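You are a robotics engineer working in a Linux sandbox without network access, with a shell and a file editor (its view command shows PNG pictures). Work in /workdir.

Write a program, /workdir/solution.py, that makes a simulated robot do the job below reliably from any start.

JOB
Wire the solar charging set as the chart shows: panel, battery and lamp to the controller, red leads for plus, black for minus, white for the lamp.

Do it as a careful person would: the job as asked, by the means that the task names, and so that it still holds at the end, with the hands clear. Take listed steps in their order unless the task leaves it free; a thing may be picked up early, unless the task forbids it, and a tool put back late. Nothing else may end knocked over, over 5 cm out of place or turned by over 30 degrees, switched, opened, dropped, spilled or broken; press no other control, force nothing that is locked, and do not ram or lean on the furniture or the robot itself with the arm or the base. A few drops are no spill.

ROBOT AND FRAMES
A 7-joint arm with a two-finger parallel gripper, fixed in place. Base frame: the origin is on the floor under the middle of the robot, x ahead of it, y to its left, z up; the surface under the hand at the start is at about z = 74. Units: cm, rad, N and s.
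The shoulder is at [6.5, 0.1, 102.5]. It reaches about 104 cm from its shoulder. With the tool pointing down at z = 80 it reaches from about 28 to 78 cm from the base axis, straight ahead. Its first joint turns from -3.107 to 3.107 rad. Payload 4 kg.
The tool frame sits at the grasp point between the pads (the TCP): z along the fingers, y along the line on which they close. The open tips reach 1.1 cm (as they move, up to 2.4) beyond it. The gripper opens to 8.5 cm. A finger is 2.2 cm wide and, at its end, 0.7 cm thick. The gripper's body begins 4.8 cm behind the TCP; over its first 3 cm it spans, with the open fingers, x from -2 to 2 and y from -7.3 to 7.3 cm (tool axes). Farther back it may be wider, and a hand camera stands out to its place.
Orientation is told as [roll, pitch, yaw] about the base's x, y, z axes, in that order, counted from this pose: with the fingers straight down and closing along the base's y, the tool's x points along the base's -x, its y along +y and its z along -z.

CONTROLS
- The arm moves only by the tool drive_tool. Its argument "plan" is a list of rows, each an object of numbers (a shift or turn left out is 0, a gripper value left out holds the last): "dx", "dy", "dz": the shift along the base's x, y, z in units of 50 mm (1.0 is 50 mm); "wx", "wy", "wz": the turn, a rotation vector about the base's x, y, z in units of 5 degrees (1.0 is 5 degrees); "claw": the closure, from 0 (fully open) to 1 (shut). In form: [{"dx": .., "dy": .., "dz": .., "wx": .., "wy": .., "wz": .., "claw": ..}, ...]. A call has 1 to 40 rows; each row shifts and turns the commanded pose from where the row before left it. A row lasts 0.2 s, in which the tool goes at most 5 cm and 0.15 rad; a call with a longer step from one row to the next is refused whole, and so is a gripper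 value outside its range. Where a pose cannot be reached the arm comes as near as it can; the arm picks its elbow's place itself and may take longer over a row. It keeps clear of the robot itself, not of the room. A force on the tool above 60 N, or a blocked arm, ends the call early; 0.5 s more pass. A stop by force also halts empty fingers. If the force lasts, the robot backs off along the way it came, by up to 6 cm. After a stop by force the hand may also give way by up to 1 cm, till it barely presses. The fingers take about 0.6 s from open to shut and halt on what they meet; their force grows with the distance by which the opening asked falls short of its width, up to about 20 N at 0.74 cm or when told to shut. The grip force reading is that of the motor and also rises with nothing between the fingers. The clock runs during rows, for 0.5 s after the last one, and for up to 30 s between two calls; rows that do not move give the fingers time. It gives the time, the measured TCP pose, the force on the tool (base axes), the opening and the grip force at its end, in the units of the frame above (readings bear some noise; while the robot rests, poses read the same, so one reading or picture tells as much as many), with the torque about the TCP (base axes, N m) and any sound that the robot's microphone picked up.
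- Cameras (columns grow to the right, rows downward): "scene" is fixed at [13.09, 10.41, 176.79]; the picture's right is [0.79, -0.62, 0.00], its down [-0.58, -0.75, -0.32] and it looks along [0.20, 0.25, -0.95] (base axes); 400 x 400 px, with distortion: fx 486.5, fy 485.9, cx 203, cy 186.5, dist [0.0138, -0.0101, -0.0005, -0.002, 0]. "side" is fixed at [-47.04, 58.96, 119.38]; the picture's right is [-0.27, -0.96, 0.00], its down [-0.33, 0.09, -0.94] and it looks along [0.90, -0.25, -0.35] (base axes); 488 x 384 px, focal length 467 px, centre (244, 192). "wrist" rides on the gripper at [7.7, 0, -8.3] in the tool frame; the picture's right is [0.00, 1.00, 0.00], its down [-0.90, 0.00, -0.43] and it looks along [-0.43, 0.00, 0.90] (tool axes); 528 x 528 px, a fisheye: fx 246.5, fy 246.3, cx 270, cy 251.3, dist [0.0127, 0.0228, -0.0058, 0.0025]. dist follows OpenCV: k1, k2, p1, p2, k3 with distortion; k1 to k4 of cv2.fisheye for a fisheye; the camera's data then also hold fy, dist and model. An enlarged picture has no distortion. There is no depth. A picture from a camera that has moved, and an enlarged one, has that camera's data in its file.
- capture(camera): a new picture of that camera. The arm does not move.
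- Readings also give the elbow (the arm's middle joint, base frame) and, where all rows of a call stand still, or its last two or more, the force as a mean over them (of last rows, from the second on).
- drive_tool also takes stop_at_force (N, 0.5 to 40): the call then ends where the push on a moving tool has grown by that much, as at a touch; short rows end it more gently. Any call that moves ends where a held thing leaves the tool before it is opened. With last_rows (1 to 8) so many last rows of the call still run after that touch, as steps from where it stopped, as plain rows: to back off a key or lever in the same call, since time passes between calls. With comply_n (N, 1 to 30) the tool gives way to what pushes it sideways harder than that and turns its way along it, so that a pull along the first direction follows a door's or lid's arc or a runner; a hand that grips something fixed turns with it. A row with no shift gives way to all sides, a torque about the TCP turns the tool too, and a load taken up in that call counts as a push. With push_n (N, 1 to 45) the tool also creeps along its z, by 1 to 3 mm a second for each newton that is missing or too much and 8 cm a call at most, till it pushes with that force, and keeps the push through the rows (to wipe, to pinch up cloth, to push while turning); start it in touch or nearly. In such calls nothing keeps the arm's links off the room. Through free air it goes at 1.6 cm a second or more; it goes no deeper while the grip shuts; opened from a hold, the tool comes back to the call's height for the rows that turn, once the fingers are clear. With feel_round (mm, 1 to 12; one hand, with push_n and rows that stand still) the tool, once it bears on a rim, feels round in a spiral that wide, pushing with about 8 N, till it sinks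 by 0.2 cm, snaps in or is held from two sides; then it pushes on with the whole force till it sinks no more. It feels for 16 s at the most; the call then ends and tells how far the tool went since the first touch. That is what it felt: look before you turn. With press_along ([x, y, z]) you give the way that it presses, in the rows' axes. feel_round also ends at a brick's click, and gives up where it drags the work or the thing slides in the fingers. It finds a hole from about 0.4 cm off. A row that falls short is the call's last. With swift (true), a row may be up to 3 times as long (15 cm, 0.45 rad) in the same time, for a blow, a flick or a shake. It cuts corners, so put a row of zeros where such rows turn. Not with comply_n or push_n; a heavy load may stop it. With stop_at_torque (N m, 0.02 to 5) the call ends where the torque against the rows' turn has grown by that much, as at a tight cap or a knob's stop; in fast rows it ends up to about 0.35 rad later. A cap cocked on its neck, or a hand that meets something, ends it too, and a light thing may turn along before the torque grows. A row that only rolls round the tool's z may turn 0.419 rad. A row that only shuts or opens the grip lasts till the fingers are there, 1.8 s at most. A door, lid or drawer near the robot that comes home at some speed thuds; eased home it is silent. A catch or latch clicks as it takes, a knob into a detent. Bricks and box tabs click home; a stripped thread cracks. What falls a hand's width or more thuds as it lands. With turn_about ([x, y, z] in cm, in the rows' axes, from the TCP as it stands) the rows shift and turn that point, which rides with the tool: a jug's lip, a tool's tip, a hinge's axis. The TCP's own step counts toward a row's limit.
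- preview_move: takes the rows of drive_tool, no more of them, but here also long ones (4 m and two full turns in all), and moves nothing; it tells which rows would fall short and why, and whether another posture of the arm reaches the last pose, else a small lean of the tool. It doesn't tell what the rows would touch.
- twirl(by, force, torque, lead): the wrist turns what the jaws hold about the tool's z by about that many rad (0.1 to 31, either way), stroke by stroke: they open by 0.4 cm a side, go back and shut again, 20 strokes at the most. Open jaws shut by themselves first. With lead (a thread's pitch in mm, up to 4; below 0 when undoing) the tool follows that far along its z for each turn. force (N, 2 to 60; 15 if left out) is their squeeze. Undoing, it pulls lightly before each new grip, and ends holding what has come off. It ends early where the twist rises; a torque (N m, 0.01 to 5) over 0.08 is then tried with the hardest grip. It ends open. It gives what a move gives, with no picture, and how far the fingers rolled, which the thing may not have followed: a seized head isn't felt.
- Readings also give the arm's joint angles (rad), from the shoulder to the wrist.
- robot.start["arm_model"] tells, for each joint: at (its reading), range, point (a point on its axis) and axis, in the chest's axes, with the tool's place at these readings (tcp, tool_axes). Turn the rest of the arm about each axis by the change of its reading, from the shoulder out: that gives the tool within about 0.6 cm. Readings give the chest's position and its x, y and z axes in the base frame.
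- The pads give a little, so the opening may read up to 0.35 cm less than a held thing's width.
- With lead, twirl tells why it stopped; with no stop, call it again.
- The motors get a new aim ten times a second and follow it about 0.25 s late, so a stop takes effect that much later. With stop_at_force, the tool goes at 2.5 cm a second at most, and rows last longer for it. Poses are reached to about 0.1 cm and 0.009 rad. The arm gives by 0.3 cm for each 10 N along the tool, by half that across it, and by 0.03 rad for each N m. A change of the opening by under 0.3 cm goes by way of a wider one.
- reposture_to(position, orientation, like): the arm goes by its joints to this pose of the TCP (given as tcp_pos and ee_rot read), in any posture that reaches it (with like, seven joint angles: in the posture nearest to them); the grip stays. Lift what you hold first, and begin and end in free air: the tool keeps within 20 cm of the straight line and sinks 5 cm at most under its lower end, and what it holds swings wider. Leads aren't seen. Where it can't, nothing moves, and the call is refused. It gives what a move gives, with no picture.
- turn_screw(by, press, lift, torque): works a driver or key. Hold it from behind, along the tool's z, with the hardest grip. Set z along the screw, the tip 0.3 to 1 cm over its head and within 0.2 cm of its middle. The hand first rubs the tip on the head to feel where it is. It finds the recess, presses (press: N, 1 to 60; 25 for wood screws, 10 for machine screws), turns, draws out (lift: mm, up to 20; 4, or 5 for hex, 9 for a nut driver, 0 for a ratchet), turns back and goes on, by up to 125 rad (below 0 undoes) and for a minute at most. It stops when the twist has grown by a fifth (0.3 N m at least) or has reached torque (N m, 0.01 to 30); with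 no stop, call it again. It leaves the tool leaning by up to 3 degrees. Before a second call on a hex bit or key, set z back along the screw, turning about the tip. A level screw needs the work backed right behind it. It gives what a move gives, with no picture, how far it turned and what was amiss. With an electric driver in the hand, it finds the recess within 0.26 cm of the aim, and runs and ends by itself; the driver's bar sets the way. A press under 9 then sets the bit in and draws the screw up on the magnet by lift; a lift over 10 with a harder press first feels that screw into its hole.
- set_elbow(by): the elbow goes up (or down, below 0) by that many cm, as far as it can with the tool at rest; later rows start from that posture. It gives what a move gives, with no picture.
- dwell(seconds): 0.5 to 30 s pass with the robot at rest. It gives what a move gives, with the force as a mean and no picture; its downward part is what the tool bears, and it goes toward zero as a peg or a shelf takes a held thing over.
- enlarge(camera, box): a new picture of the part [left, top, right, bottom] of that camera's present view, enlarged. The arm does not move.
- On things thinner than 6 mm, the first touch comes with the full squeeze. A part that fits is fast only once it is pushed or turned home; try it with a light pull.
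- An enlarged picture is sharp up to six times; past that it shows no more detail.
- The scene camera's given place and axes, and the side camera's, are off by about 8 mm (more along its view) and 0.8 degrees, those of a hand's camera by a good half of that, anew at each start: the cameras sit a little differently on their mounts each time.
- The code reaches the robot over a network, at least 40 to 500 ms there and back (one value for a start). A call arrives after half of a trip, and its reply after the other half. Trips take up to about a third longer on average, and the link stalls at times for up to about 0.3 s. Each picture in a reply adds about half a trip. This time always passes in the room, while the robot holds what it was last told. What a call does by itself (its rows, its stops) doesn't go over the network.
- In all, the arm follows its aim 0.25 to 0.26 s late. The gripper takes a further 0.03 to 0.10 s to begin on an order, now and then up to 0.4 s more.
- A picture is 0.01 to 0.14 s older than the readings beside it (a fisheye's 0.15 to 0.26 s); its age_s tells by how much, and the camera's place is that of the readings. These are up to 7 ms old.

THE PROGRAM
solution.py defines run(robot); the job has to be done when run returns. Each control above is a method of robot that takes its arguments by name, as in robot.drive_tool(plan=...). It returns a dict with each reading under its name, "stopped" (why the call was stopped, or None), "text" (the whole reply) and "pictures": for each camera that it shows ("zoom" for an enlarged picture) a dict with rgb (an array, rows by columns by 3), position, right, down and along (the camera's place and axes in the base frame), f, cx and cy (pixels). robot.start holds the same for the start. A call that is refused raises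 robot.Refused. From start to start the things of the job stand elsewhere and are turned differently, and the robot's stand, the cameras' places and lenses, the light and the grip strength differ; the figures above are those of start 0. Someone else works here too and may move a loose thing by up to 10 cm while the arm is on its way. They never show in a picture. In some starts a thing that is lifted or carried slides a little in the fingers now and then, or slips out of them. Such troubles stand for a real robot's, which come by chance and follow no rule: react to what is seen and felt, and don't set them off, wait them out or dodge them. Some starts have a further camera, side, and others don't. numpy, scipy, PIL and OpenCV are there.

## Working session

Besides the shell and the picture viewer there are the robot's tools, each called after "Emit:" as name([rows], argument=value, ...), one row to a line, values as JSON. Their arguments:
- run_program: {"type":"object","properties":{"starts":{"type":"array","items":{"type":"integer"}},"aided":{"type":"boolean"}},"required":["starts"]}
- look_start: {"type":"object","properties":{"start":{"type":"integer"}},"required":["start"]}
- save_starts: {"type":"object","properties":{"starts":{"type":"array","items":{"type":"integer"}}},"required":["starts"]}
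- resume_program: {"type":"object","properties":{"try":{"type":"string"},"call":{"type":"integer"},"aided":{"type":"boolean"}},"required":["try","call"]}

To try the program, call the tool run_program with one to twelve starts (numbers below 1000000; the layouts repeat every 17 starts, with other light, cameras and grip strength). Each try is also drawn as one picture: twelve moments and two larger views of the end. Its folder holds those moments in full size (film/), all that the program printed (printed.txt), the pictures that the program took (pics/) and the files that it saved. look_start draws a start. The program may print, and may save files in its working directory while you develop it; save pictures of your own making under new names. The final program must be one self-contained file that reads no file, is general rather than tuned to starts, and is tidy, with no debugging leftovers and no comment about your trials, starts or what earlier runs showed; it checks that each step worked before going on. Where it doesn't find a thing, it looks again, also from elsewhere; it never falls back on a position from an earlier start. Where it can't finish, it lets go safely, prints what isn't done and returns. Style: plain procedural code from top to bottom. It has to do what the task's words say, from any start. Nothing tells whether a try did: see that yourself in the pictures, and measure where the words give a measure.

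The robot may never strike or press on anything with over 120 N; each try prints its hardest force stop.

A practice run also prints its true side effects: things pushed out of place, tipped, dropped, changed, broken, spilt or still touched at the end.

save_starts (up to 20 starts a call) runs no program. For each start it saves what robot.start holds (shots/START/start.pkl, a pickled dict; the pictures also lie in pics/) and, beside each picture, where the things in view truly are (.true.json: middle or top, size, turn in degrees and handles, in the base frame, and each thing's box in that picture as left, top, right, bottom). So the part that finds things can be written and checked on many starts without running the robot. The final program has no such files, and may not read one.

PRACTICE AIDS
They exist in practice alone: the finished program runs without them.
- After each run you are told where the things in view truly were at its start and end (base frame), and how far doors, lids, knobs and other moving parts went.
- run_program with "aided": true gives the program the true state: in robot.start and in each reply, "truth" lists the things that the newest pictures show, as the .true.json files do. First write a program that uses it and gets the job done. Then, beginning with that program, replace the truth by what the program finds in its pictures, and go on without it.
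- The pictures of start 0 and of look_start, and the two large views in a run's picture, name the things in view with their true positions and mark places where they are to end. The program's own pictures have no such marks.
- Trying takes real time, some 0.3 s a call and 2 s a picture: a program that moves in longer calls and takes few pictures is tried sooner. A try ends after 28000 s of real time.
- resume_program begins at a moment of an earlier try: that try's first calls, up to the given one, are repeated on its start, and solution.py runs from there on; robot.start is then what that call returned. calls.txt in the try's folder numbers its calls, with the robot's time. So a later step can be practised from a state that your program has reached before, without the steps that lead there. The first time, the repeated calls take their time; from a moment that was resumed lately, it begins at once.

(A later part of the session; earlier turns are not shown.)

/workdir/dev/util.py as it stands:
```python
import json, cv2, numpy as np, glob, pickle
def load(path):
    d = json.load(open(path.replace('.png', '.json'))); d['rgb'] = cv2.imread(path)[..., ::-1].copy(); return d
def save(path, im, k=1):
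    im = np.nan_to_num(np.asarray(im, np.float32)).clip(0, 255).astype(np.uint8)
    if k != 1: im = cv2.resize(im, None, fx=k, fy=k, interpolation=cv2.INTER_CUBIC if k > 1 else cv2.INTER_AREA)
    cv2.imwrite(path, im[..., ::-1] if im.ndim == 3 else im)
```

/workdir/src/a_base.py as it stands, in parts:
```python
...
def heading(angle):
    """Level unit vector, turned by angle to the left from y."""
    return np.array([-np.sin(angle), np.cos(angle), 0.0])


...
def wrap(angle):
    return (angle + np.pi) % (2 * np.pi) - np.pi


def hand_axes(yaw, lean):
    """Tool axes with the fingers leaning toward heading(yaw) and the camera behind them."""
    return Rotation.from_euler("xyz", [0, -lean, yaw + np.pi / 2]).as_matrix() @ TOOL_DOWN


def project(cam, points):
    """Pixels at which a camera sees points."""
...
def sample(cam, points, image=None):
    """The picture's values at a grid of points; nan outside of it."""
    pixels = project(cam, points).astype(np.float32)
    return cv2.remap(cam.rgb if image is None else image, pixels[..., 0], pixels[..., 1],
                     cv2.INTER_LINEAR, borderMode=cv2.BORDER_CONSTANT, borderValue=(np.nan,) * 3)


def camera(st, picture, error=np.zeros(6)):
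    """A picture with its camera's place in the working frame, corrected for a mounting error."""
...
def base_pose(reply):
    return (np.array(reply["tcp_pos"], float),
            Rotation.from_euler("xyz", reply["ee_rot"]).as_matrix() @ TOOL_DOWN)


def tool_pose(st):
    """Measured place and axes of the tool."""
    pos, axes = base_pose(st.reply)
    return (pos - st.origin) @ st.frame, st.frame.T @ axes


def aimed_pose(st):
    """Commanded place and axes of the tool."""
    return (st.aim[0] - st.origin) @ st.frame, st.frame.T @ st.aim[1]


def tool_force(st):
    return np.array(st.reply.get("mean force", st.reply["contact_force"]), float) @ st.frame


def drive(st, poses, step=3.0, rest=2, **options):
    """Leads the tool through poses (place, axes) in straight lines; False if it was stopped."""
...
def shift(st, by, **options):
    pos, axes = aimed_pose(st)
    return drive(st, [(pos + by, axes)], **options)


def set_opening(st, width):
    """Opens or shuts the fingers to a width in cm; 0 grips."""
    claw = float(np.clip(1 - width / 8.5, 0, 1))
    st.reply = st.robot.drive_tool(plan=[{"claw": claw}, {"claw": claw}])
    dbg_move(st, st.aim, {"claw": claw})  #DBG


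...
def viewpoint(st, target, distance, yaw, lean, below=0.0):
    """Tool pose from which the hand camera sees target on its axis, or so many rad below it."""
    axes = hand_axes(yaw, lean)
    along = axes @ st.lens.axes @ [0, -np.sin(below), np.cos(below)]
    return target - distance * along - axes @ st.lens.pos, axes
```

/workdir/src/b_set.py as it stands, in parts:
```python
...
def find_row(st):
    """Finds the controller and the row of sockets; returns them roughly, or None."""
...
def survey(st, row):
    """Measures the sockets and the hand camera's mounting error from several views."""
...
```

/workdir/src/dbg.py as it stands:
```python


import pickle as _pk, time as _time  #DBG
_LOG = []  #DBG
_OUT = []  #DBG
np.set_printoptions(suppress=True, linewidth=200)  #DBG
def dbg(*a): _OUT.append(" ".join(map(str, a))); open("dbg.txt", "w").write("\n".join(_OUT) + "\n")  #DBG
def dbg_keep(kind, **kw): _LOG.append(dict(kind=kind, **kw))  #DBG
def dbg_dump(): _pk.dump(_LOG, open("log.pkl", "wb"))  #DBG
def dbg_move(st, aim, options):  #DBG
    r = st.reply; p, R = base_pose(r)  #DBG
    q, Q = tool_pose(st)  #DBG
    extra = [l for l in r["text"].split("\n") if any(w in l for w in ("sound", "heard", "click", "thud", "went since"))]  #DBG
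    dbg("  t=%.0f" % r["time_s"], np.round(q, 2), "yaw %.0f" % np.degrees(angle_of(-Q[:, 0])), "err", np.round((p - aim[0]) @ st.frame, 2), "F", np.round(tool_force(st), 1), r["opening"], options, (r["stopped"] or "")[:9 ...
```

```bash
cd /workdir && ls runs runs/009_start0 runs/009_start0/pics view; cat runs/009_start0/dbg.txt; cat dev/base.py; python3 - <<'E'
import pickle
L=pickle.load(open('runs/009_start0/log.pkl','rb'))
for e in L:
    print(e['kind'], list(e.keys()))
for t in L[2]['truth']: print(t)
print(L[2]['pic'].keys())
print(L[1]['state'].keys())
E
```

```text
runs:
002_start0
003_start0
004_start0
005_start0
006_start0
007_start0
007_start1
007_start2
007_start3
007_start4
007_start5
007_start6
007_start7
007_start8
008_start5
008_start8
009_start0
009_start1
009_start2
009_start3
009_start4
009_start6
009_start7
009_start9

runs/009_start0:
calls.txt
dbg.txt
film
film.png
log.pkl
pics
printed.txt
solution.py

runs/009_start0/pics:
000_scene.json
000_scene.png
000_side.json
000_side.png
000_wrist.json
000_wrist.png
005_wrist.json
005_wrist.png
007_zoom.json
007_zoom.png
010_zoom.json
010_zoom.png
012_zoom.json
012_zoom.png
015_zoom.json
015_zoom.png
017_zoom.json
017_zoom.png
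020_zoom.json
020_zoom.png
022_zoom.json
022_zoom.png
025_zoom.json
025_zoom.png
027_zoom.json
027_zoom.png
030_zoom.json
030_zoom.png
032_zoom.json
032_zoom.png
035_zoom.json
035_zoom.png
037_wrist.json
037_wrist.png
042_zoom.json
042_zoom.png

view:
a.png
sc0.png
sc1.png
sc2.png
mount [ 7.74 -0.05 -8.26] [[ 0.0006 -0.9032 -0.4291]
 [ 1.      0.0004  0.0005]
 [-0.0003 -0.4291  0.9032]]
  t=2 [ 0.61 37.64 34.97] yaw -90 err [-0.04  0.03 -0.03] F [ 0.3 -0.3  0.7] 8.54 {}  [] [1.5, 0.2, -0.3, 1.5, 0.0, 1.4, 1.4]
  t=16 [27.68 34.46 35.  ] yaw -39 err [0. 0. 0.] F [ 0.3  0.4 -0.7] 8.54 {'reposture': [1.3200006019565602, 0.3, 0.3, 1.6, 2.7, -1.2, 0.0]}  [] [2.2, 0.1, 1.3, 1.7, 3.1, -1.2, -0.0]
  t=18 [27.65 34.46 35.  ] yaw -39 err [-0.01  0.01  0.  ] F [-0.2 -0.2 -0. ] 8.54 {}  [] [2.2, 0.1, 1.3, 1.7, 3.1, -1.2, -0.0]
  t=19 [  1.51 -16.36  31.73] yaw 5 err [-1.46 -5.22 10.32] F [-0.4 -0.4 -0.8] 8.54 {}  [] [2.1, 0.2, 1.3, 1.8, 2.9, -1.1, 0.1]
row [([-19.5, 0.0, 4.2], 'red'), ([-15.9, 0.0, 4.2], 'black'), ([-7.5, 0.0, 4.2], 'red'), ([-3.9, 0.0, 4.2], 'black'), ([0.3, 0.0, 4.2], 'red'), ([4.0, 0.0, 4.2], 'black'), ([8.2, 0.0, 4.2], 'white'), ([16.7, 0.0, 4.2], 'red'), ([20.3, 0.0, 4.2], 'black'), ([29.8, 0.0, 4.2], 'white')]
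  t=24 [ 5.14 -5.41 13.57] yaw 0 err [ 0.03 -0.07  0.  ] F [-0.2  0.5 -0.8] 8.54 {}  [] [1.4, 0.5, 0.6, 2.0, 2.4, -0.4, 0.6]
  t=27 [-10.18  -4.58  13.74] yaw 23 err [ 0.06 -0.08 -0.08] F [-0.1  0.   0.2] 8.54 {}  [] [1.5, 0.6, 0.5, 1.8, 2.5, -0.6, 0.6]
  t=31 [-8.18 -2.26 17.61] yaw -26 err [ 0.14  0.02 -0.01] F [-0.3 -0.3  0.2] 8.54 {}  [] [1.5, 0.8, 0.9, 1.3, 2.5, -1.3, -0.4]
  t=35 [16.01 -2.26 17.47] yaw 26 err [-0.08  0.06 -0.15] F [0.5 0.1 0. ] 8.54 {}  [] [1.0, 0.7, 0.6, 1.4, 2.7, -1.2, 0.9]
  t=38 [20.82 -4.58 13.93] yaw -20 err [ 0.12 -0.02  0.11] F [-0.2  0.1 -0.1] 8.54 {}  [] [1.1, 0.6, 0.8, 1.9, 2.4, -0.6, 0.5]
  t=43 [-16.99  -4.39  14.06] yaw 0 err [ 0.08 -0.01  0.01] F [-0.6  0.1  0. ] 8.54 {}  [] [1.8, 0.8, 0.8, 1.6, 2.5, -0.8, -0.1]
  t=47 [ 5.17 -4.76 19.12] yaw 0 err [0.06 0.15 0.11] F [ 0.2 -0.  -0. ] 8.54 {}  [] [1.4, 0.6, 0.8, 1.6, 2.6, -1.1, 0.4]
  t=51 [27.33 -4.26 14.07] yaw 0 err [0.03 0.12 0.02] F [ 0.3  0.  -0.1] 8.54 {}  [] [0.8, 0.6, 0.7, 1.7, 2.4, -0.8, 1.0]
survey 34 rms 0.11161181083127807 err [ 0.3912  0.1107  0.3672 -0.0007  0.0014  0.0026] -0.003905808663352622 0.16367650080217486
origin [38.58 46.87 73.95] -45.04877090951805 
 [[-19.97 -16.36  -7.95  -4.35  -0.14   3.45   7.65  16.06  19.66  29.05]
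 [  0.01   0.01   0.    -0.01  -0.04   0.01  -0.     0.01   0.01  -0.  ]
 [  4.2    4.2    4.2    4.21   4.26   4.2    4.18   4.2    4.2    4.21]]
  t=56 [-12.11 -10.08  20.8 ] yaw 0 err [-0.07 -0.09  0.13] F [-0.5 -0.2  0.4] 8.54 {}  [] [1.6, 0.7, 0.8, 1.3, 2.6, -1.5, -0.0]
  t=59 [  5.11 -10.03  20.79] yaw 0 err [ 0.14 -0.05  0.12] F [ 0.2 -0.1  0.3] 8.54 {}  [] [1.4, 0.7, 0.8, 1.5, 2.7, -1.4, 0.3]
  t=62 [ 21.9  -10.15  20.86] yaw 0 err [-0.06 -0.17  0.19] F [0.3 0.1 0.1] 8.54 {}  [] [1.0, 0.7, 0.8, 1.4, 2.7, -1.4, 0.6]
  t=66 [ 5.13 -9.88 24.41] yaw 0 err [ 0.17  0.16 -0.26] F [-0.5  0.1  0.2] 8.54 {}  [] [1.4, 0.6, 0.8, 1.4, 2.7, -1.5, 0.3]
  t=68 [  4.96 -11.99  22.  ] yaw 0 err [-0.04  0.01  0.  ] F [-0.   0.1  0. ] 8.54 {}  [] [1.3, 0.7, 0.8, 1.4, 2.7, -1.6, 0.3]
  t=69 [  4.96 -11.99  22.  ] yaw 0 err [-0.04  0.01  0.  ] F [-0.4  0.1 -0.1] 1.31 {'claw': 0.8470588235294118}  [] [1.3, 0.7, 0.8, 1.4, 2.7, -1.6, 0.3]
  t=71 [  4.96 -11.99  22.  ] yaw 0 err [-0.04  0.01  0.  ] F [ 0.  -0.1 -0.2] 1.31 {}  [] [1.3, 0.7, 0.8, 1.4, 2.7, -1.6, 0.3]
import numpy as np, cv2, pickle
from scipy.spatial.transform import Rotation as Rot
R0 = np.diag([-1.0, 1.0, -1.0])
S = {}
def pose_of(r):
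    return np.array(r['tcp_pos'], float), Rot.from_euler('xyz', r['ee_rot']).as_matrix() @ R0
def hand(yaw, lean, roll=0):
    return Rot.from_euler('xyz', np.radians([roll, -lean, yaw])).as_matrix() @ R0
def rows_to(p0, Ra, p1, Rb, step=4.0, turn=0.12, claw=None):
    w = Rot.from_matrix(Rb @ Ra.T).as_rotvec(); d = np.asarray(p1) - p0
    n = max(1, int(np.ceil(max(np.linalg.norm(d) / step, np.linalg.norm(w) / turn))))
    row = dict(zip(['dx','dy','dz','wx','wy','wz'], map(float, np.r_[d / 5, np.degrees(w) / 5] / n)))
    if claw is not None: row['claw'] = claw
    return [dict(row) for _ in range(n)]
LOG = []
def sync(r): S['p'], S['R'] = pose_of(r)
def go(robot, p, R=None, claw=None, step=4.0, rest=2, **kw):
    R = S['R'] if R is None else R
    r = robot.drive_tool(plan=rows_to(S['p'], S['R'], p, R, claw=claw, step=step) + [{}] * rest, **kw)
    p1, Rb = pose_of(r)
    print('go', np.round(p, 2), 'err', np.round(p1 - p, 2), np.round(Rot.from_matrix(Rb @ R.T).as_rotvec(), 3), r['stopped'], 'F', r.get('mean force', r['contact_force']), r['wrist_torque'], r['opening'], r['grip_force'], [k for k in r if 'sound' in k or 'hear' in k])
    S['p'], S['R'] = np.array(p, float), R
    if r['stopped']: sync(r); print(r['text'])
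    return r
def keep(r):
    LOG.append(r); return r
def dump():
    pickle.dump(LOG, open('log.pkl', 'wb'))
survey ['kind', 'pictures', 'seen', 'places', 'origin', 'frame']
state ['kind', 'state', 'start_truth']
zoom ['kind', 'pic', 'truth']
zoom ['kind', 'pic', 'truth']
zoom ['kind', 'pic', 'truth']
wide ['kind', 'pic', 'truth', 'reply']
fingers ['kind', 'pic', 'reply']
{'name': 'red patch lead', 'centre': [11.8, 46.9, 74.3], 'corners': [[9.1, 41.7, 74.2], [19.9, 48.8, 74.6], [15.9, 54.2, 74.6], [6.3, 45.5, 74.2]], 'top_z': 74.6}
{'name': 'red lead plug', 'centre': [17.9, 55.7, 74.6], 'size': [1.2, 1.2, 5.2], 'yaw': -53.0, 'tilt': 90, 'foot_top_z': [74.0, 75.2]}
{'name': 'red lead plug', 'centre': [21.9, 50.3, 74.6], 'size': [1.2, 1.2, 5.2], 'yaw': -53.0, 'tilt': 90, 'foot_top_z': [74.0, 75.2]}
{'name': 'black patch lead', 'centre': [25.7, 33.3, 74.3], 'corners': [[22.4, 28.4, 74.2], [33.9, 34.8, 74.6], [30.1, 40.4, 74.6], [20.3, 32.4, 74.2]], 'top_z': 74.6}
{'name': 'black lead plug', 'centre': [32.2, 41.8, 74.6], 'size': [1.2, 1.2, 5.2], 'yaw': -56.0, 'tilt': 90, 'foot_top_z': [74.0, 75.2]}
{'name': 'black lead plug', 'centre': [36.0, 36.2, 74.6], 'size': [1.2, 1.2, 5.2], 'yaw': -56.0, 'tilt': 90, 'foot_top_z': [74.0, 75.2]}
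{'name': 'white patch lead', 'centre': [28.9, 28.8, 74.3], 'corners': [[22.4, 25.0, 74.5], [25.6, 22.4, 74.2], [37.8, 32.9, 74.6], [33.0, 37.7, 74.6]], 'top_z': 74.6}
{'name': 'white lead plug', 'centre': [34.6, 39.2, 74.6], 'size': [1.2, 1.2, 4.6], 'yaw': -45.0, 'tilt': 90, 'foot_top_z': [73.9, 75.3]}
{'name': 'white lead plug', 'centre': [39.3, 34.4, 74.6], 'size': [1.2, 1.2, 4.6], 'yaw': -45.0, 'tilt': 90, 'foot_top_z': [73.9, 75.3]}
{'name': 'black patch lead', 'centre': [39.5, 19.4, 74.4], 'corners': [[35.2, 15.5, 74.2], [38.6, 13.4, 74.4], [46.2, 24.3, 74.6], [40.7, 27.6, 74.6]], 'top_z': 74.6}
{'name': 'black lead plug', 'centre': [42.0, 29.7, 74.6], 'size': [1.2, 1.2, 5.2], 'yaw': -31.0, 'tilt': 90, 'foot_top_z': [74.0, 75.3]}
{'name': 'black lead plug', 'centre': [47.7, 26.3, 74.6], 'size': [1.2, 1.2, 5.2], 'yaw': -35.0, 'tilt': 90, 'foot_top_z': [73.9, 75.3]}
{'name': 'red patch lead', 'centre': [46.3, 16.9, 74.3], 'corners': [[42.7, 12.2, 74.2], [54.6, 17.3, 74.6], [51.6, 23.4, 74.6], [40.6, 16.4, 74.2]], 'top_z': 74.6}
{'name': 'red lead plug', 'centre': [53.8, 24.6, 74.6], 'size': [1.2, 1.2, 5.2], 'yaw': -62.0, 'tilt': 90, 'foot_top_z': [74.0, 75.2]}
{'name': 'red lead plug', 'centre': [56.8, 18.5, 74.6], 'size': [1.2, 1.2, 5.2], 'yaw': -63.0, 'tilt': 90, 'foot_top_z': [74.0, 75.2]}
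{'name': 'link block', 'centre': [6.6, 63.4, 75.9], 'size': [1.8, 3.4, 3.5], 'yaw': -45.0, 'tilt': 0, 'foot_top_z': [74.2, 77.7]}
dict_keys(['position', 'right', 'down', 'along', 'f', 'cx', 'cy', 'age_s', 'rgb'])
dict_keys(['reply', 'aim', 'origin', 'frame', 'cam_error', 'lens', 'sockets'])
```

View /workdir/start0/pics/000_scene.png

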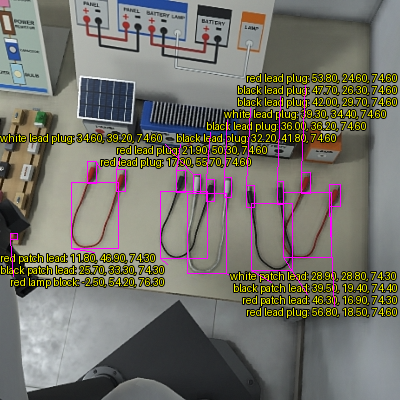

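```bash
cd /workdir && cat > dev/rec.py <<'E'
import sys, pickle, glob, numpy as np, cv2
from types import SimpleNamespace
sys.path.insert(0,'/workdir'); sys.path.insert(0,'/workdir/dev')
from util import *
def module(files=('a_base','b_set')):
    import types
    m = types.ModuleType('sol')
    src = ''.join(open(f'/workdir/src/{f}.py').read() for f in files)
    m.dbg = lambda *a: None; m.dbg_keep = lambda *a, **k: None
    exec(compile(src, 'sol', 'exec'), m.__dict__)
    return m
def record(run):
    L = pickle.load(open(f'/workdir/runs/{run}/log.pkl','rb'))
    st = SimpleNamespace(**[e for e in L if e['kind']=='state'][0]['state'])
    return st, L
def true_plugs(st, truth):
    out = []
    for t in truth or []:
        if t['name'].endswith('plug'):
            p = (np.array(t['centre'])-st.origin)@st.frame
            yaw = np.radians(t['yaw']) - np.arctan2(st.frame[1,0], st.frame[0,0])
            out.append((t['name'].split()[0], p, yaw, t['tilt']))
    return out
E
cat > dev/t_top.py <<'E'
from rec import *
S = module()
ims=[]
for s in (0,3,7,9):
    st, L = record(f'009_start{s}')
    cell=0.06
    xs, ys = np.arange(-32,42,cell), np.arange(1,-38,-cell)
    G = np.stack(np.broadcast_arrays(xs[None,:], ys[:,None], 0.5),-1)
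    best=np.full(G.shape[:2],1e9); top=np.zeros(G.shape)
    for e in L:
        if e['kind']=='zoom':
            cam=S.camera(st,e['pic'],st.cam_error)
            im=S.sample(cam,G); d=np.linalg.norm(G-cam.pos,axis=-1); d[np.isnan(im[...,0])]=1e10
            m=d<best; top[m]=im[m]; best[m]=d[m]
            tr=e['truth']
    top=top.clip(0,255).astype(np.uint8)
    for e in L:
        if e['kind']=='zoom':
            for c,p,y,t in true_plugs(st,e['truth']):
                q=(int((p[0]-xs[0])/cell),int((ys[0]-p[1])/cell)); cv2.circle(top,q,2,(0,255,0),-1)
    ims.append(top)
save('/workdir/view/a.png',np.vstack(ims[:2]))
save('/workdir/view/b.png',np.vstack(ims[2:]))
E
cd dev && python3 t_top.py
```

```text
(no output)
```

View /workdir/view/a.png

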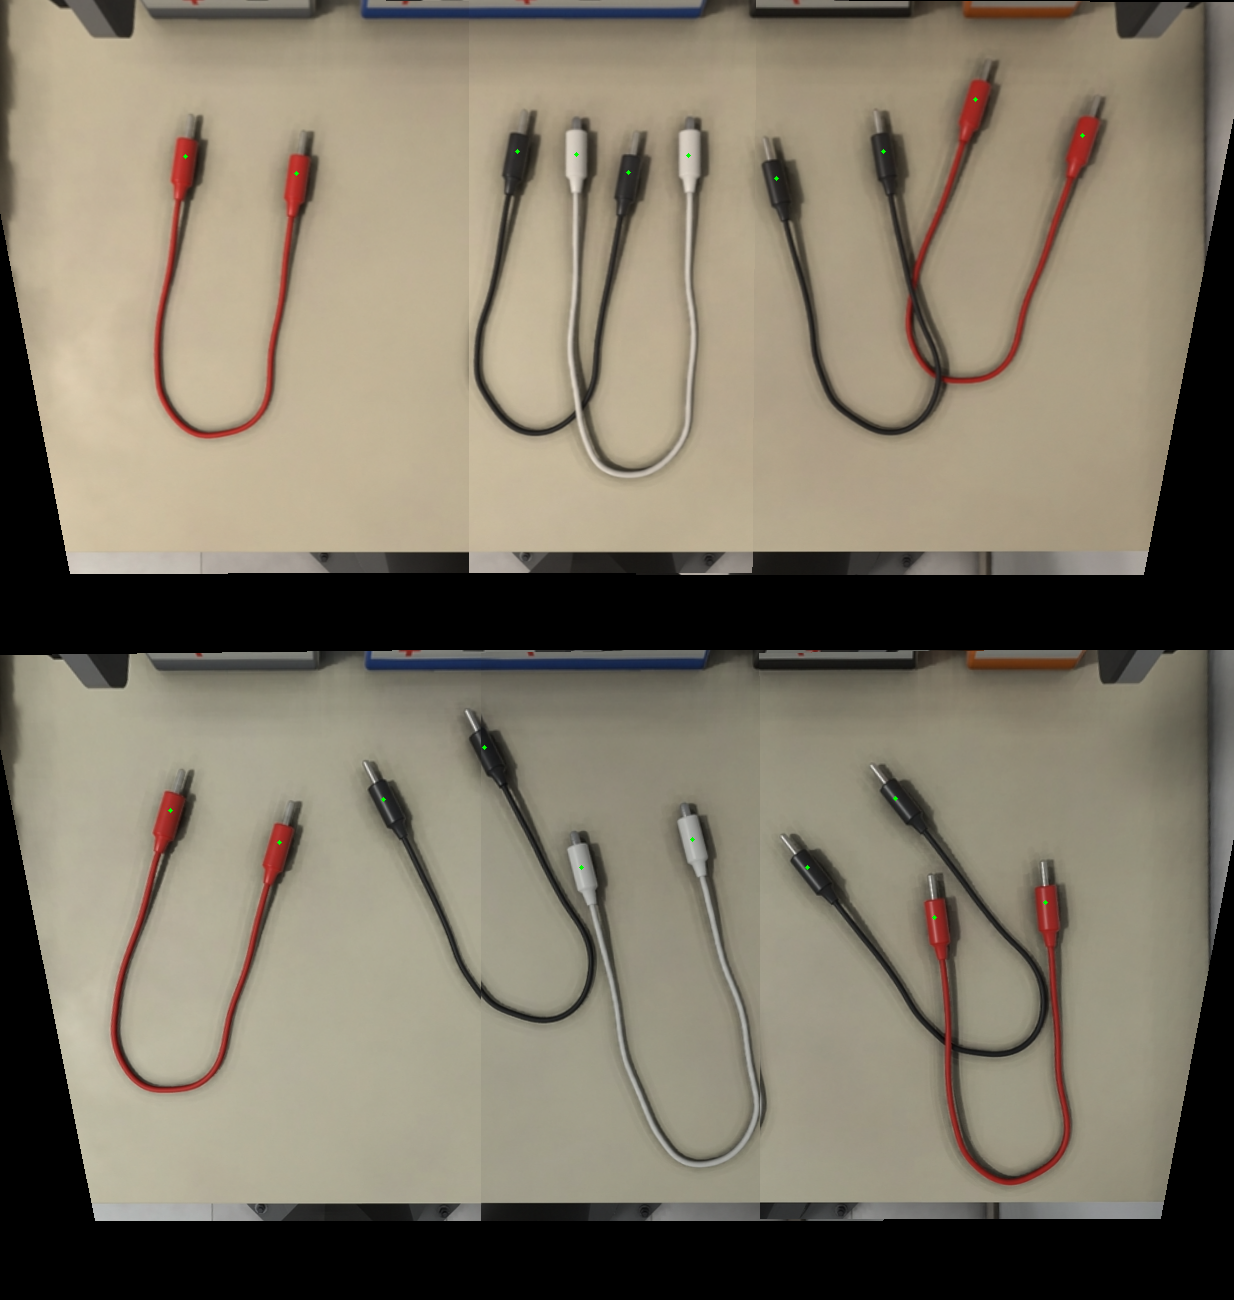

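View /workdir/view/b.png

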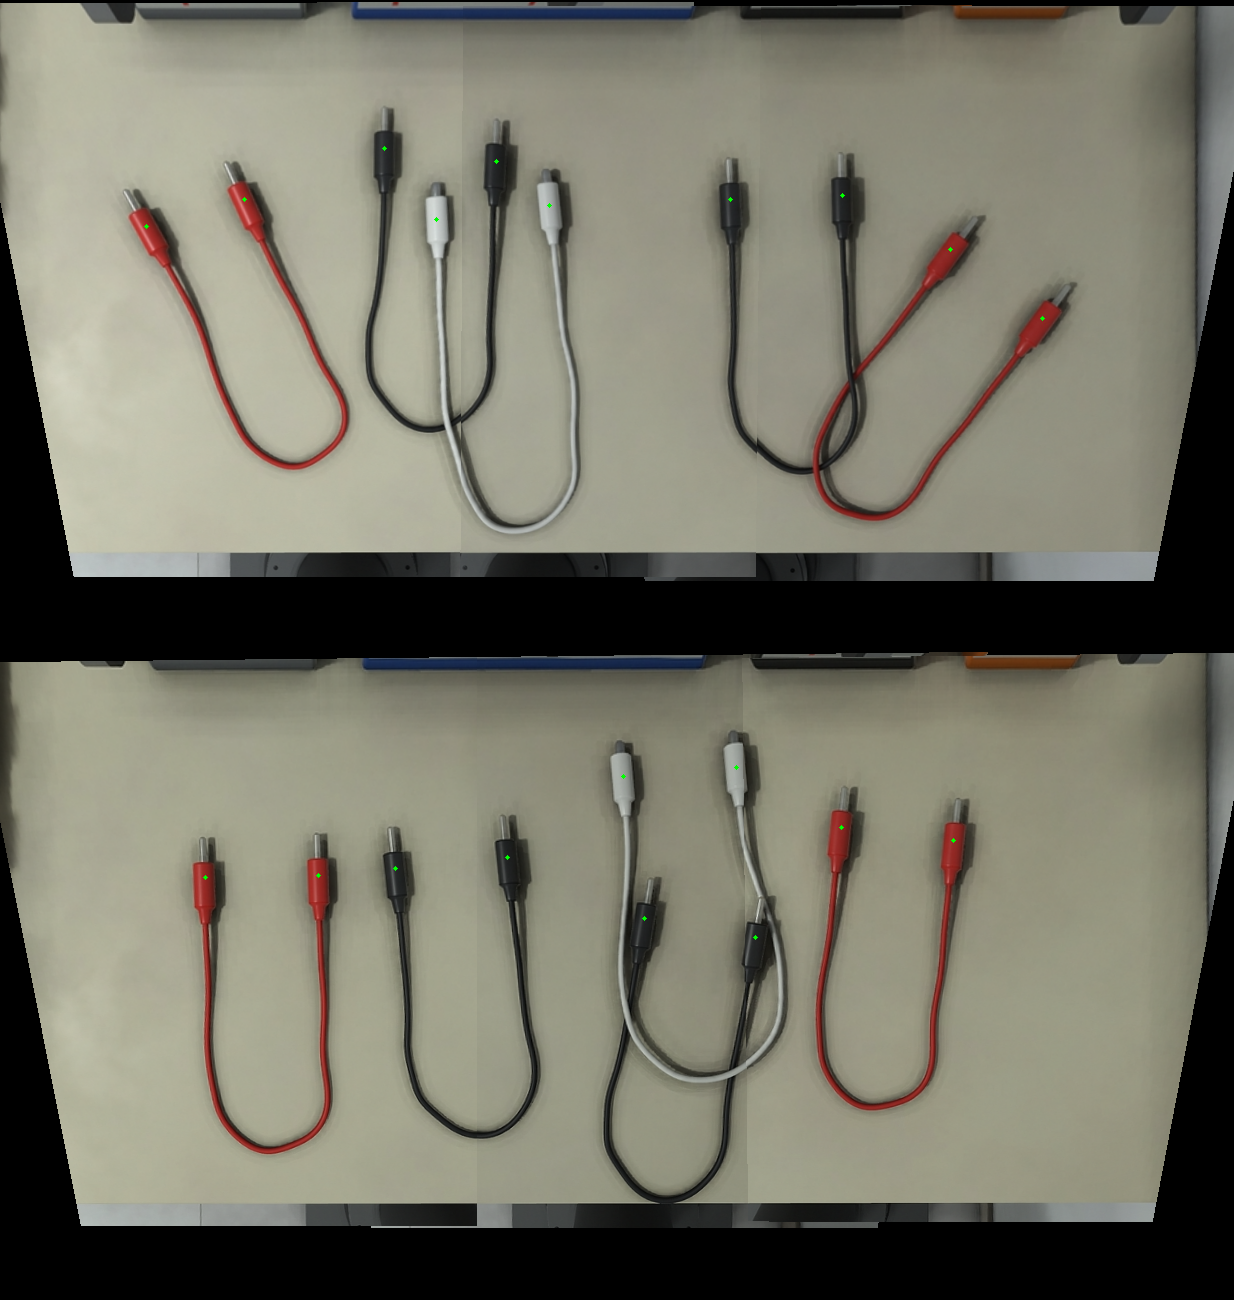

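```bash
cd /workdir && cat > src/z_aided.py <<'E'


LEAN = np.radians(15)
BARREL_R = 0.6
PAD_AHEAD = -0.25       # middle of the pads from the middle of the barrel
TIP = {"red": 2.9, "black": 2.9, "white": 2.3}
TOUCH_Z = 2.55


def begin(robot):
    pos, axes = base_pose(robot.start)
    st = SimpleNamespace(robot=robot, reply=robot.start, aim=(pos, axes), origin=pos, frame=axes, cam_error=np.zeros(6))
    st.lens = camera(st, robot.start["pictures"]["wrist"])
    return st


def zoom(st, points, kind, **kw):
    pos, axes = tool_pose(st)
    lens = SimpleNamespace(**vars(st.lens))
    lens.pos, lens.axes = pos + axes @ lens.pos, axes @ lens.axes
    pixels = project(lens, points)
    middle = (pixels.min(axis=0) + pixels.max(axis=0)) / 2
    half = np.maximum(np.ptp(pixels, axis=0) / 2, 30)
    size = lens.rgb.shape[1::-1]
    box = np.r_[np.maximum(middle - half, 0), np.minimum(middle + half, size)]
    r = st.robot.enlarge(camera="wrist", box=[int(v) for v in box])
    dbg_keep(kind, pic=r["pictures"]["zoom"], truth=r.get("truth"), tool=(pos, axes), filled=[s.filled for s in st.sockets], **kw)
    return r


def truth_plugs(st, truth):
    out = []
    lead = None
    for t in truth:
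        if t["name"].endswith("patch lead"):
            lead = tuple(t["centre"])
        if t["name"].endswith("lead plug"):
            p = (np.array(t["centre"]) - st.origin) @ st.frame
            yaw = wrap(np.radians(t["yaw"]) - np.arctan2(st.frame[1, 0], st.frame[0, 0]))
            if abs(yaw) > 1.75: yaw = wrap(yaw + np.pi)
            colour = t["name"].split()[0]
            out.append(SimpleNamespace(colour=colour, pos=p - heading(yaw) * (0.1 if colour == "white" else 0.4), yaw=yaw, lead=lead))
    return out


def overview(st):
    drive(st, [viewpoint(st, np.array([4, -17, 0]), 42, 0, -0.15, 0.28)], rest=3)
    found = {}
    for x0, x1 in ((-33, 6), (2, 41)):
        r = zoom(st, [[x, y, 0] for x in (x0, x1) for y in (0, -34)], "over")
        for p in truth_plugs(st, r["truth"]):
            found[tuple(np.round(p.pos, 0))] = p
    return [p for p in found.values() if p.pos[2] < 3]


def grasp_pose(plug):
    axes = hand_axes(plug.yaw, LEAN)
    return np.r_[plug.pos[:2], BARREL_R] + PAD_AHEAD * heading(plug.yaw) - 2.1 / np.cos(LEAN) * axes[:, 2], axes


def settle(st, pos, axes):
    for _ in range(3):
        error = pos - tool_pose(st)[0]
        if np.linalg.norm(error) < 0.06:
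            break
        shift(st, error)


def pick(st, plug):
    pos, axes = grasp_pose(plug)
    set_opening(st, 2.7)
    drive(st, [(pos + 6 * Z, axes)], rest=3)
    r = zoom(st, plug.pos + 5.5 * np.array([X, -X, Y, -Y]), "hover", plug=plug)
    near = min((p for p in truth_plugs(st, r["truth"]) if p.colour == plug.colour), key=lambda p: np.linalg.norm(p.pos - plug.pos))
    if np.linalg.norm(near.pos - plug.pos) > 1:
        dbg("MOVED", near.pos, plug.pos); print("moved", np.round(near.pos - plug.pos, 1))
        return None
    drive(st, [(pos + 2 * Z, axes)])
    settle(st, pos + 2 * Z, axes)
    shift(st, -2.6 * Z, step=0.2, stop_at_force=3)
    touch = tool_pose(st)[0][2]
    shift(st, 0.15 * Z)
    set_opening(st, 0)
    dbg("touch", touch, "opening", st.reply["opening"])
    if not 1.05 < st.reply["opening"] < 1.4:
        print("bad grasp", plug.colour, np.round(plug.pos, 1), round(touch, 2), st.reply["opening"])
        set_opening(st, 2.7); shift(st, 6 * Z)
        return None
    pos, axes = tool_pose(st)
    barrel = (np.r_[plug.pos[:2], BARREL_R] - pos) @ axes * [1, 0, 1]
    along = np.array([-np.cos(LEAN), 0, np.sin(LEAN)])
    held = SimpleNamespace(colour=plug.colour, barrel=barrel, along=along, tip=barrel + TIP[plug.colour] * along)
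    in_hand(st, held, "grip")
    return held


def in_hand(st, held, kind):
    pos, axes = tool_pose(st)
    r = zoom(st, pos + (held.barrel + np.array([4.5 * held.along, -3.5 * held.along])) @ axes.T, kind, held=held)
    ps = [p for p in truth_plugs(st, r["truth"]) if p.colour == held.colour]
    if ps:
        p = min(ps, key=lambda p: np.linalg.norm(p.pos - pos))
        dbg(kind, "barrel in tool", np.round((p.pos - pos) @ axes, 2), "model", np.round(held.barrel, 2), "yaw", round(np.degrees(p.yaw)))


def insert(st, held, socket):
    axes = hand_axes(0, LEAN)
    at = lambda depth: socket.pos + depth * Y - axes @ held.tip
    depth = lambda: (tool_pose(st)[0] + tool_pose(st)[1] @ held.tip - socket.pos)[1]
    pos, now = aimed_pose(st)
    high = at(0)[2] + 2.5
    lane = -10
    way = [(np.r_[pos[:2], high], now), (np.r_[pos[0], min(pos[1], lane), high], axes), (np.r_[at(0)[0], lane, high], axes), (at(-1.2), axes)]
    if not drive(st, way, step=1.5) or st.reply["opening"] < 0.9:
        print("lost", st.reply["stopped"])
        return False
    settle(st, at(-1.2), axes)
    in_hand(st, held, "front")
    shift(st, 3.0 * Y, step=0.15, stop_at_force=8)
    d1 = depth()
    st.reply = st.robot.drive_tool(plan=[{"dx": 0.0}] * 3, push_n=14, press_along=st.frame[:, 1].tolist(), **({"feel_round": 5} if d1 < 0.5 else {}))
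    st.aim = base_pose(st.reply)
    dbg_move(st, st.aim, "push")
    d2 = depth()
    in_hand(st, held, "home")
    shift(st, -0.3 * Y, step=0.1, rest=3)
    dbg("depths", d1, d2, depth(), tool_force(st))
    print(held.colour, "%.2f %.2f %.2f F %.1f" % (d1, d2, depth(), tool_force(st)[1]), end="; ")
    shift(st, 0.25 * Y)
    return d2 > 0.3


def run(robot):
    st = begin(robot)
    row = find_row(st)
    if not row or not survey(st, row): print("no row"); return
    dbg_keep("state", state={k: v for k, v in vars(st).items() if k != "robot"})
    try:
        for ends in ((0, 2), (1, 3), (4, 7), (5, 8), (6, 9)):
            a, b = (st.sockets[i] for i in ends)
            for attempt in range(5):
                if a.filled and b.filled: break
                plugs = [p for p in overview(st) if p.colour == a.colour]
                dbg("plugs", [(np.round(p.pos, 1).tolist(), round(np.degrees(p.yaw))) for p in plugs])
                single = [p for p in plugs if sum(q.lead == p.lead for q in plugs) == 1]
                if a.filled or b.filled:
                    if not single: print("no single"); break
                    plug, socket = single[0], b if a.filled else a
                else:
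                    lead = min(plugs, key=lambda p: p.pos[0]).lead
                    left, right = sorted((p for p in plugs if p.lead == lead), key=lambda p: p.pos[0])
                    plug, socket = min((left, a), (right, b), key=lambda c: np.linalg.norm(c[0].pos - c[1].pos))
                held = pick(st, plug)
                if held is None: continue
                socket.filled = insert(st, held, socket)
                set_opening(st, 2.4)
                shift(st, -7 * aimed_pose(st)[1][:, 2])
        overview(st)
        print([int(s.filled) for s in st.sockets], st.reply["time_s"])
    finally:
        dbg_dump()
E
cat src/a_base.py src/b_set.py src/dbg.py src/z_aided.py > solution.py
```

```text
(no output)
```

Emit:
run_program(starts=[0,3], aided=true)

```text
start 0: the program crashed; ended at 367 s after 207 calls; force stops 0; side effects: none; picture: runs/010_start0/film.png
truly, at the start (base frame, cm): red patch lead middle [11.8, 46.9, 74.3]; red lead plug middle [17.9, 55.7, 74.6], turned -53.0 degrees; red lead plug middle [21.9, 50.3, 74.6], turned -53.0 degrees; black patch lead middle [25.7, 33.3, 74.3]; black lead plug middle [32.2, 41.8, 74.6], turned -56.0 degrees; black lead plug middle [36.0, 36.2, 74.6], turned -56.0 degrees; white patch lead middle [28.9, 28.8, 74.3]; white lead plug middle [34.6, 39.2, 74.6], turned -45.0 degrees; white lead plug middle [39.3, 34.4, 74.6], turned -45.0 degrees; black patch lead middle [39.5, 19.4, 74.4]; black lead plug middle [42.0, 29.7, 74.6], turned -31.0 degrees; black lead plug middle [47.7, 26.3, 74.6], turned -35.0 degrees; red patch lead middle [46.3, 16.9, 74.3]; red lead plug middle [53.8, 24.6, 74.6], turned -62.0 degrees; red lead plug middle [56.8, 18.5, 74.6], turned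 -63.0 degrees; red lamp block middle [-2.5, 54.2, 76.3], turned -45.0 degrees
truly, at the end (base frame, cm): red patch lead middle [21.2, 49.3, 76.2]; red lead plug middle [23.8, 60.3, 78.2], turned -45.0 degrees; red lead plug middle [32.3, 51.8, 78.2], turned -45.0 degrees; black patch lead middle [27.7, 41.8, 74.9]; black lead plug middle [34.5, 45.9, 74.6], turned -78.0 degrees; black lead plug middle [34.7, 49.2, 78.2], turned -46.0 degrees; white patch lead middle [27.5, 32.7, 74.3]; white lead plug middle [35.6, 41.3, 74.6], turned -69.0 degrees; white lead plug middle [39.4, 34.5, 74.6], turned -57.0 degrees; black patch lead middle [38.8, 19.8, 74.3]; black lead plug middle [42.0, 29.7, 74.6], turned -34.0 degrees; black lead plug middle [47.6, 26.3, 74.6], turned -39.0 degrees; red patch lead middle [38.1, 36.5, 77.2]; red lead plug middle [37.8, 46.3, 78.2], turned 134.0 degrees; red lead plug middle [49.2, 34.8, 78.2], turned -45.0 degrees; wiring chart middle [48.2, 66.0, 87.3], turned -48.0 degrees
red 0.23 1.63 1.63 F 5.3; red 1.08 1.51 1.52 F -6.1; black 1.08 1.17 1.20 F -7.3; bad grasp black [-4.7 -6.8  0.7] 3.77 0.0
bad grasp black [-4.8 -4.   0.7] 4.55 0.0
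bad grasp black [-4.9 -3.9  0.7] 4.47 0.0
bad grasp black [-4.9 -3.9  0.7] 4.44 0.0
red 1.07 1.39 1.42 F -4.4; red 0.12 1.55 1.54 F 5.9; Traceback (most recent call last):
  File "<frozen runpy>", line 203, in _run_module_as_main
  File "<frozen runpy>", line 88, in _run_code
  File "solution.py", line 554, in run
    left, right = sorted((p for p in plugs if p.lead == lead), key=lambda p: p.pos[0])
    ^^^^^^^^^^^
ValueError: not enough values to unpack (expected 2, got 1)

start 3: the program ran to its end; ended at 763 s after 396 calls; force stops 0; side effects: none; picture: runs/010_start3/film.png
truly, at the start (base frame, cm): red patch lead middle [20.3, 37.9, 74.3]; red lead plug middle [27.6, 45.8, 74.6], turned -61.0 degrees; red lead plug middle [30.9, 39.8, 74.6], turned -61.0 degrees; black patch lead middle [37.2, 26.6, 74.3]; black lead plug middle [37.1, 37.2, 74.6], turned -18.0 degrees; black lead plug middle [43.6, 35.1, 74.6], turned -18.0 degrees; white patch lead middle [39.8, 14.4, 74.3]; white lead plug middle [42.6, 25.9, 74.6], turned -31.0 degrees; white lead plug middle [48.5, 22.4, 74.6], turned -31.0 degrees; black patch lead middle [54.4, 5.8, 74.3]; black lead plug middle [52.2, 16.3, 74.6], turned -7.0 degrees; black lead plug middle [58.9, 15.5, 74.6], turned -7.0 degrees; red patch lead middle [51.7, -1.0, 74.4]; red lead plug middle [55.5, 8.8, 74.6], turned -37.0 degrees; red lead plug middle [60.8, 4.7, 74.6], turned -40.0 degrees
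truly, at the end (base frame, cm): red patch lead middle [31.9, 38.7, 76.1]; red lead plug middle [34.3, 49.6, 78.2], turned -45.0 degrees; red lead plug middle [42.9, 41.2, 78.2], turned -45.0 degrees; black patch lead middle [34.5, 35.9, 76.2]; black lead plug middle [36.9, 47.1, 78.2], turned -45.0 degrees; black lead plug middle [45.5, 38.7, 78.2], turned -45.0 degrees; white patch lead middle [53.8, 16.0, 76.2]; white lead plug middle [53.7, 30.0, 78.2], turned -45.0 degrees; white lead plug middle [68.9, 14.8, 78.3], turned -45.0 degrees; black patch lead middle [56.8, 9.2, 74.3]; black lead plug middle [51.2, 17.3, 74.6], turned 8.0 degrees; black lead plug middle [59.1, 21.0, 74.6], turned 3.0 degrees; red patch lead middle [53.7, 16.5, 76.4]; red lead plug middle [52.4, 20.0, 75.2], turned 49.0 degrees; red lead plug middle [59.7, 24.0, 78.2], turned -45.0 degrees; wiring chart middle [72.5, 45.7, 87.3], turned -39.0 degrees
red 0.97 1.10 1.20 F -6.4; red 1.06 1.50 1.50 F -4.1; black 0.92 1.44 1.44 F -4.8; bad grasp black [-9.9 -7.8  0.7] 2.96 0.02
black 0.65 0.82 0.89 F -8.4; red 1.08 1.51 1.51 F -5.4; red -0.62 -0.36 -0.49 F -3.7; red -0.44 -0.14 -0.19 F -3.1; no single
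black 0.01 0.16 0.05 F -4.7; bad grasp black [22.  -8.   0.7] 2.91 2.14
black -0.09 0.13 0.05 F -5.8; bad grasp black [19.1 -2.9  0.7] 2.66 2.36
bad grasp black [18.7 -3.5  0.7] 3.09 0.02
bad grasp white [  2.9 -12.2   0.7] 4.43 0.0
bad grasp white [  2.9 -12.2   0.7] 4.47 0.0
bad grasp white [  2.9 -12.2   0.7] 4.36 0.0
white 0.36 0.86 0.86 F 4.7; white 0.42 0.90 0.90 F 2.4; [1, 1, 1, 1, 0, 0, 1, 1, 0, 1] 762.0
```

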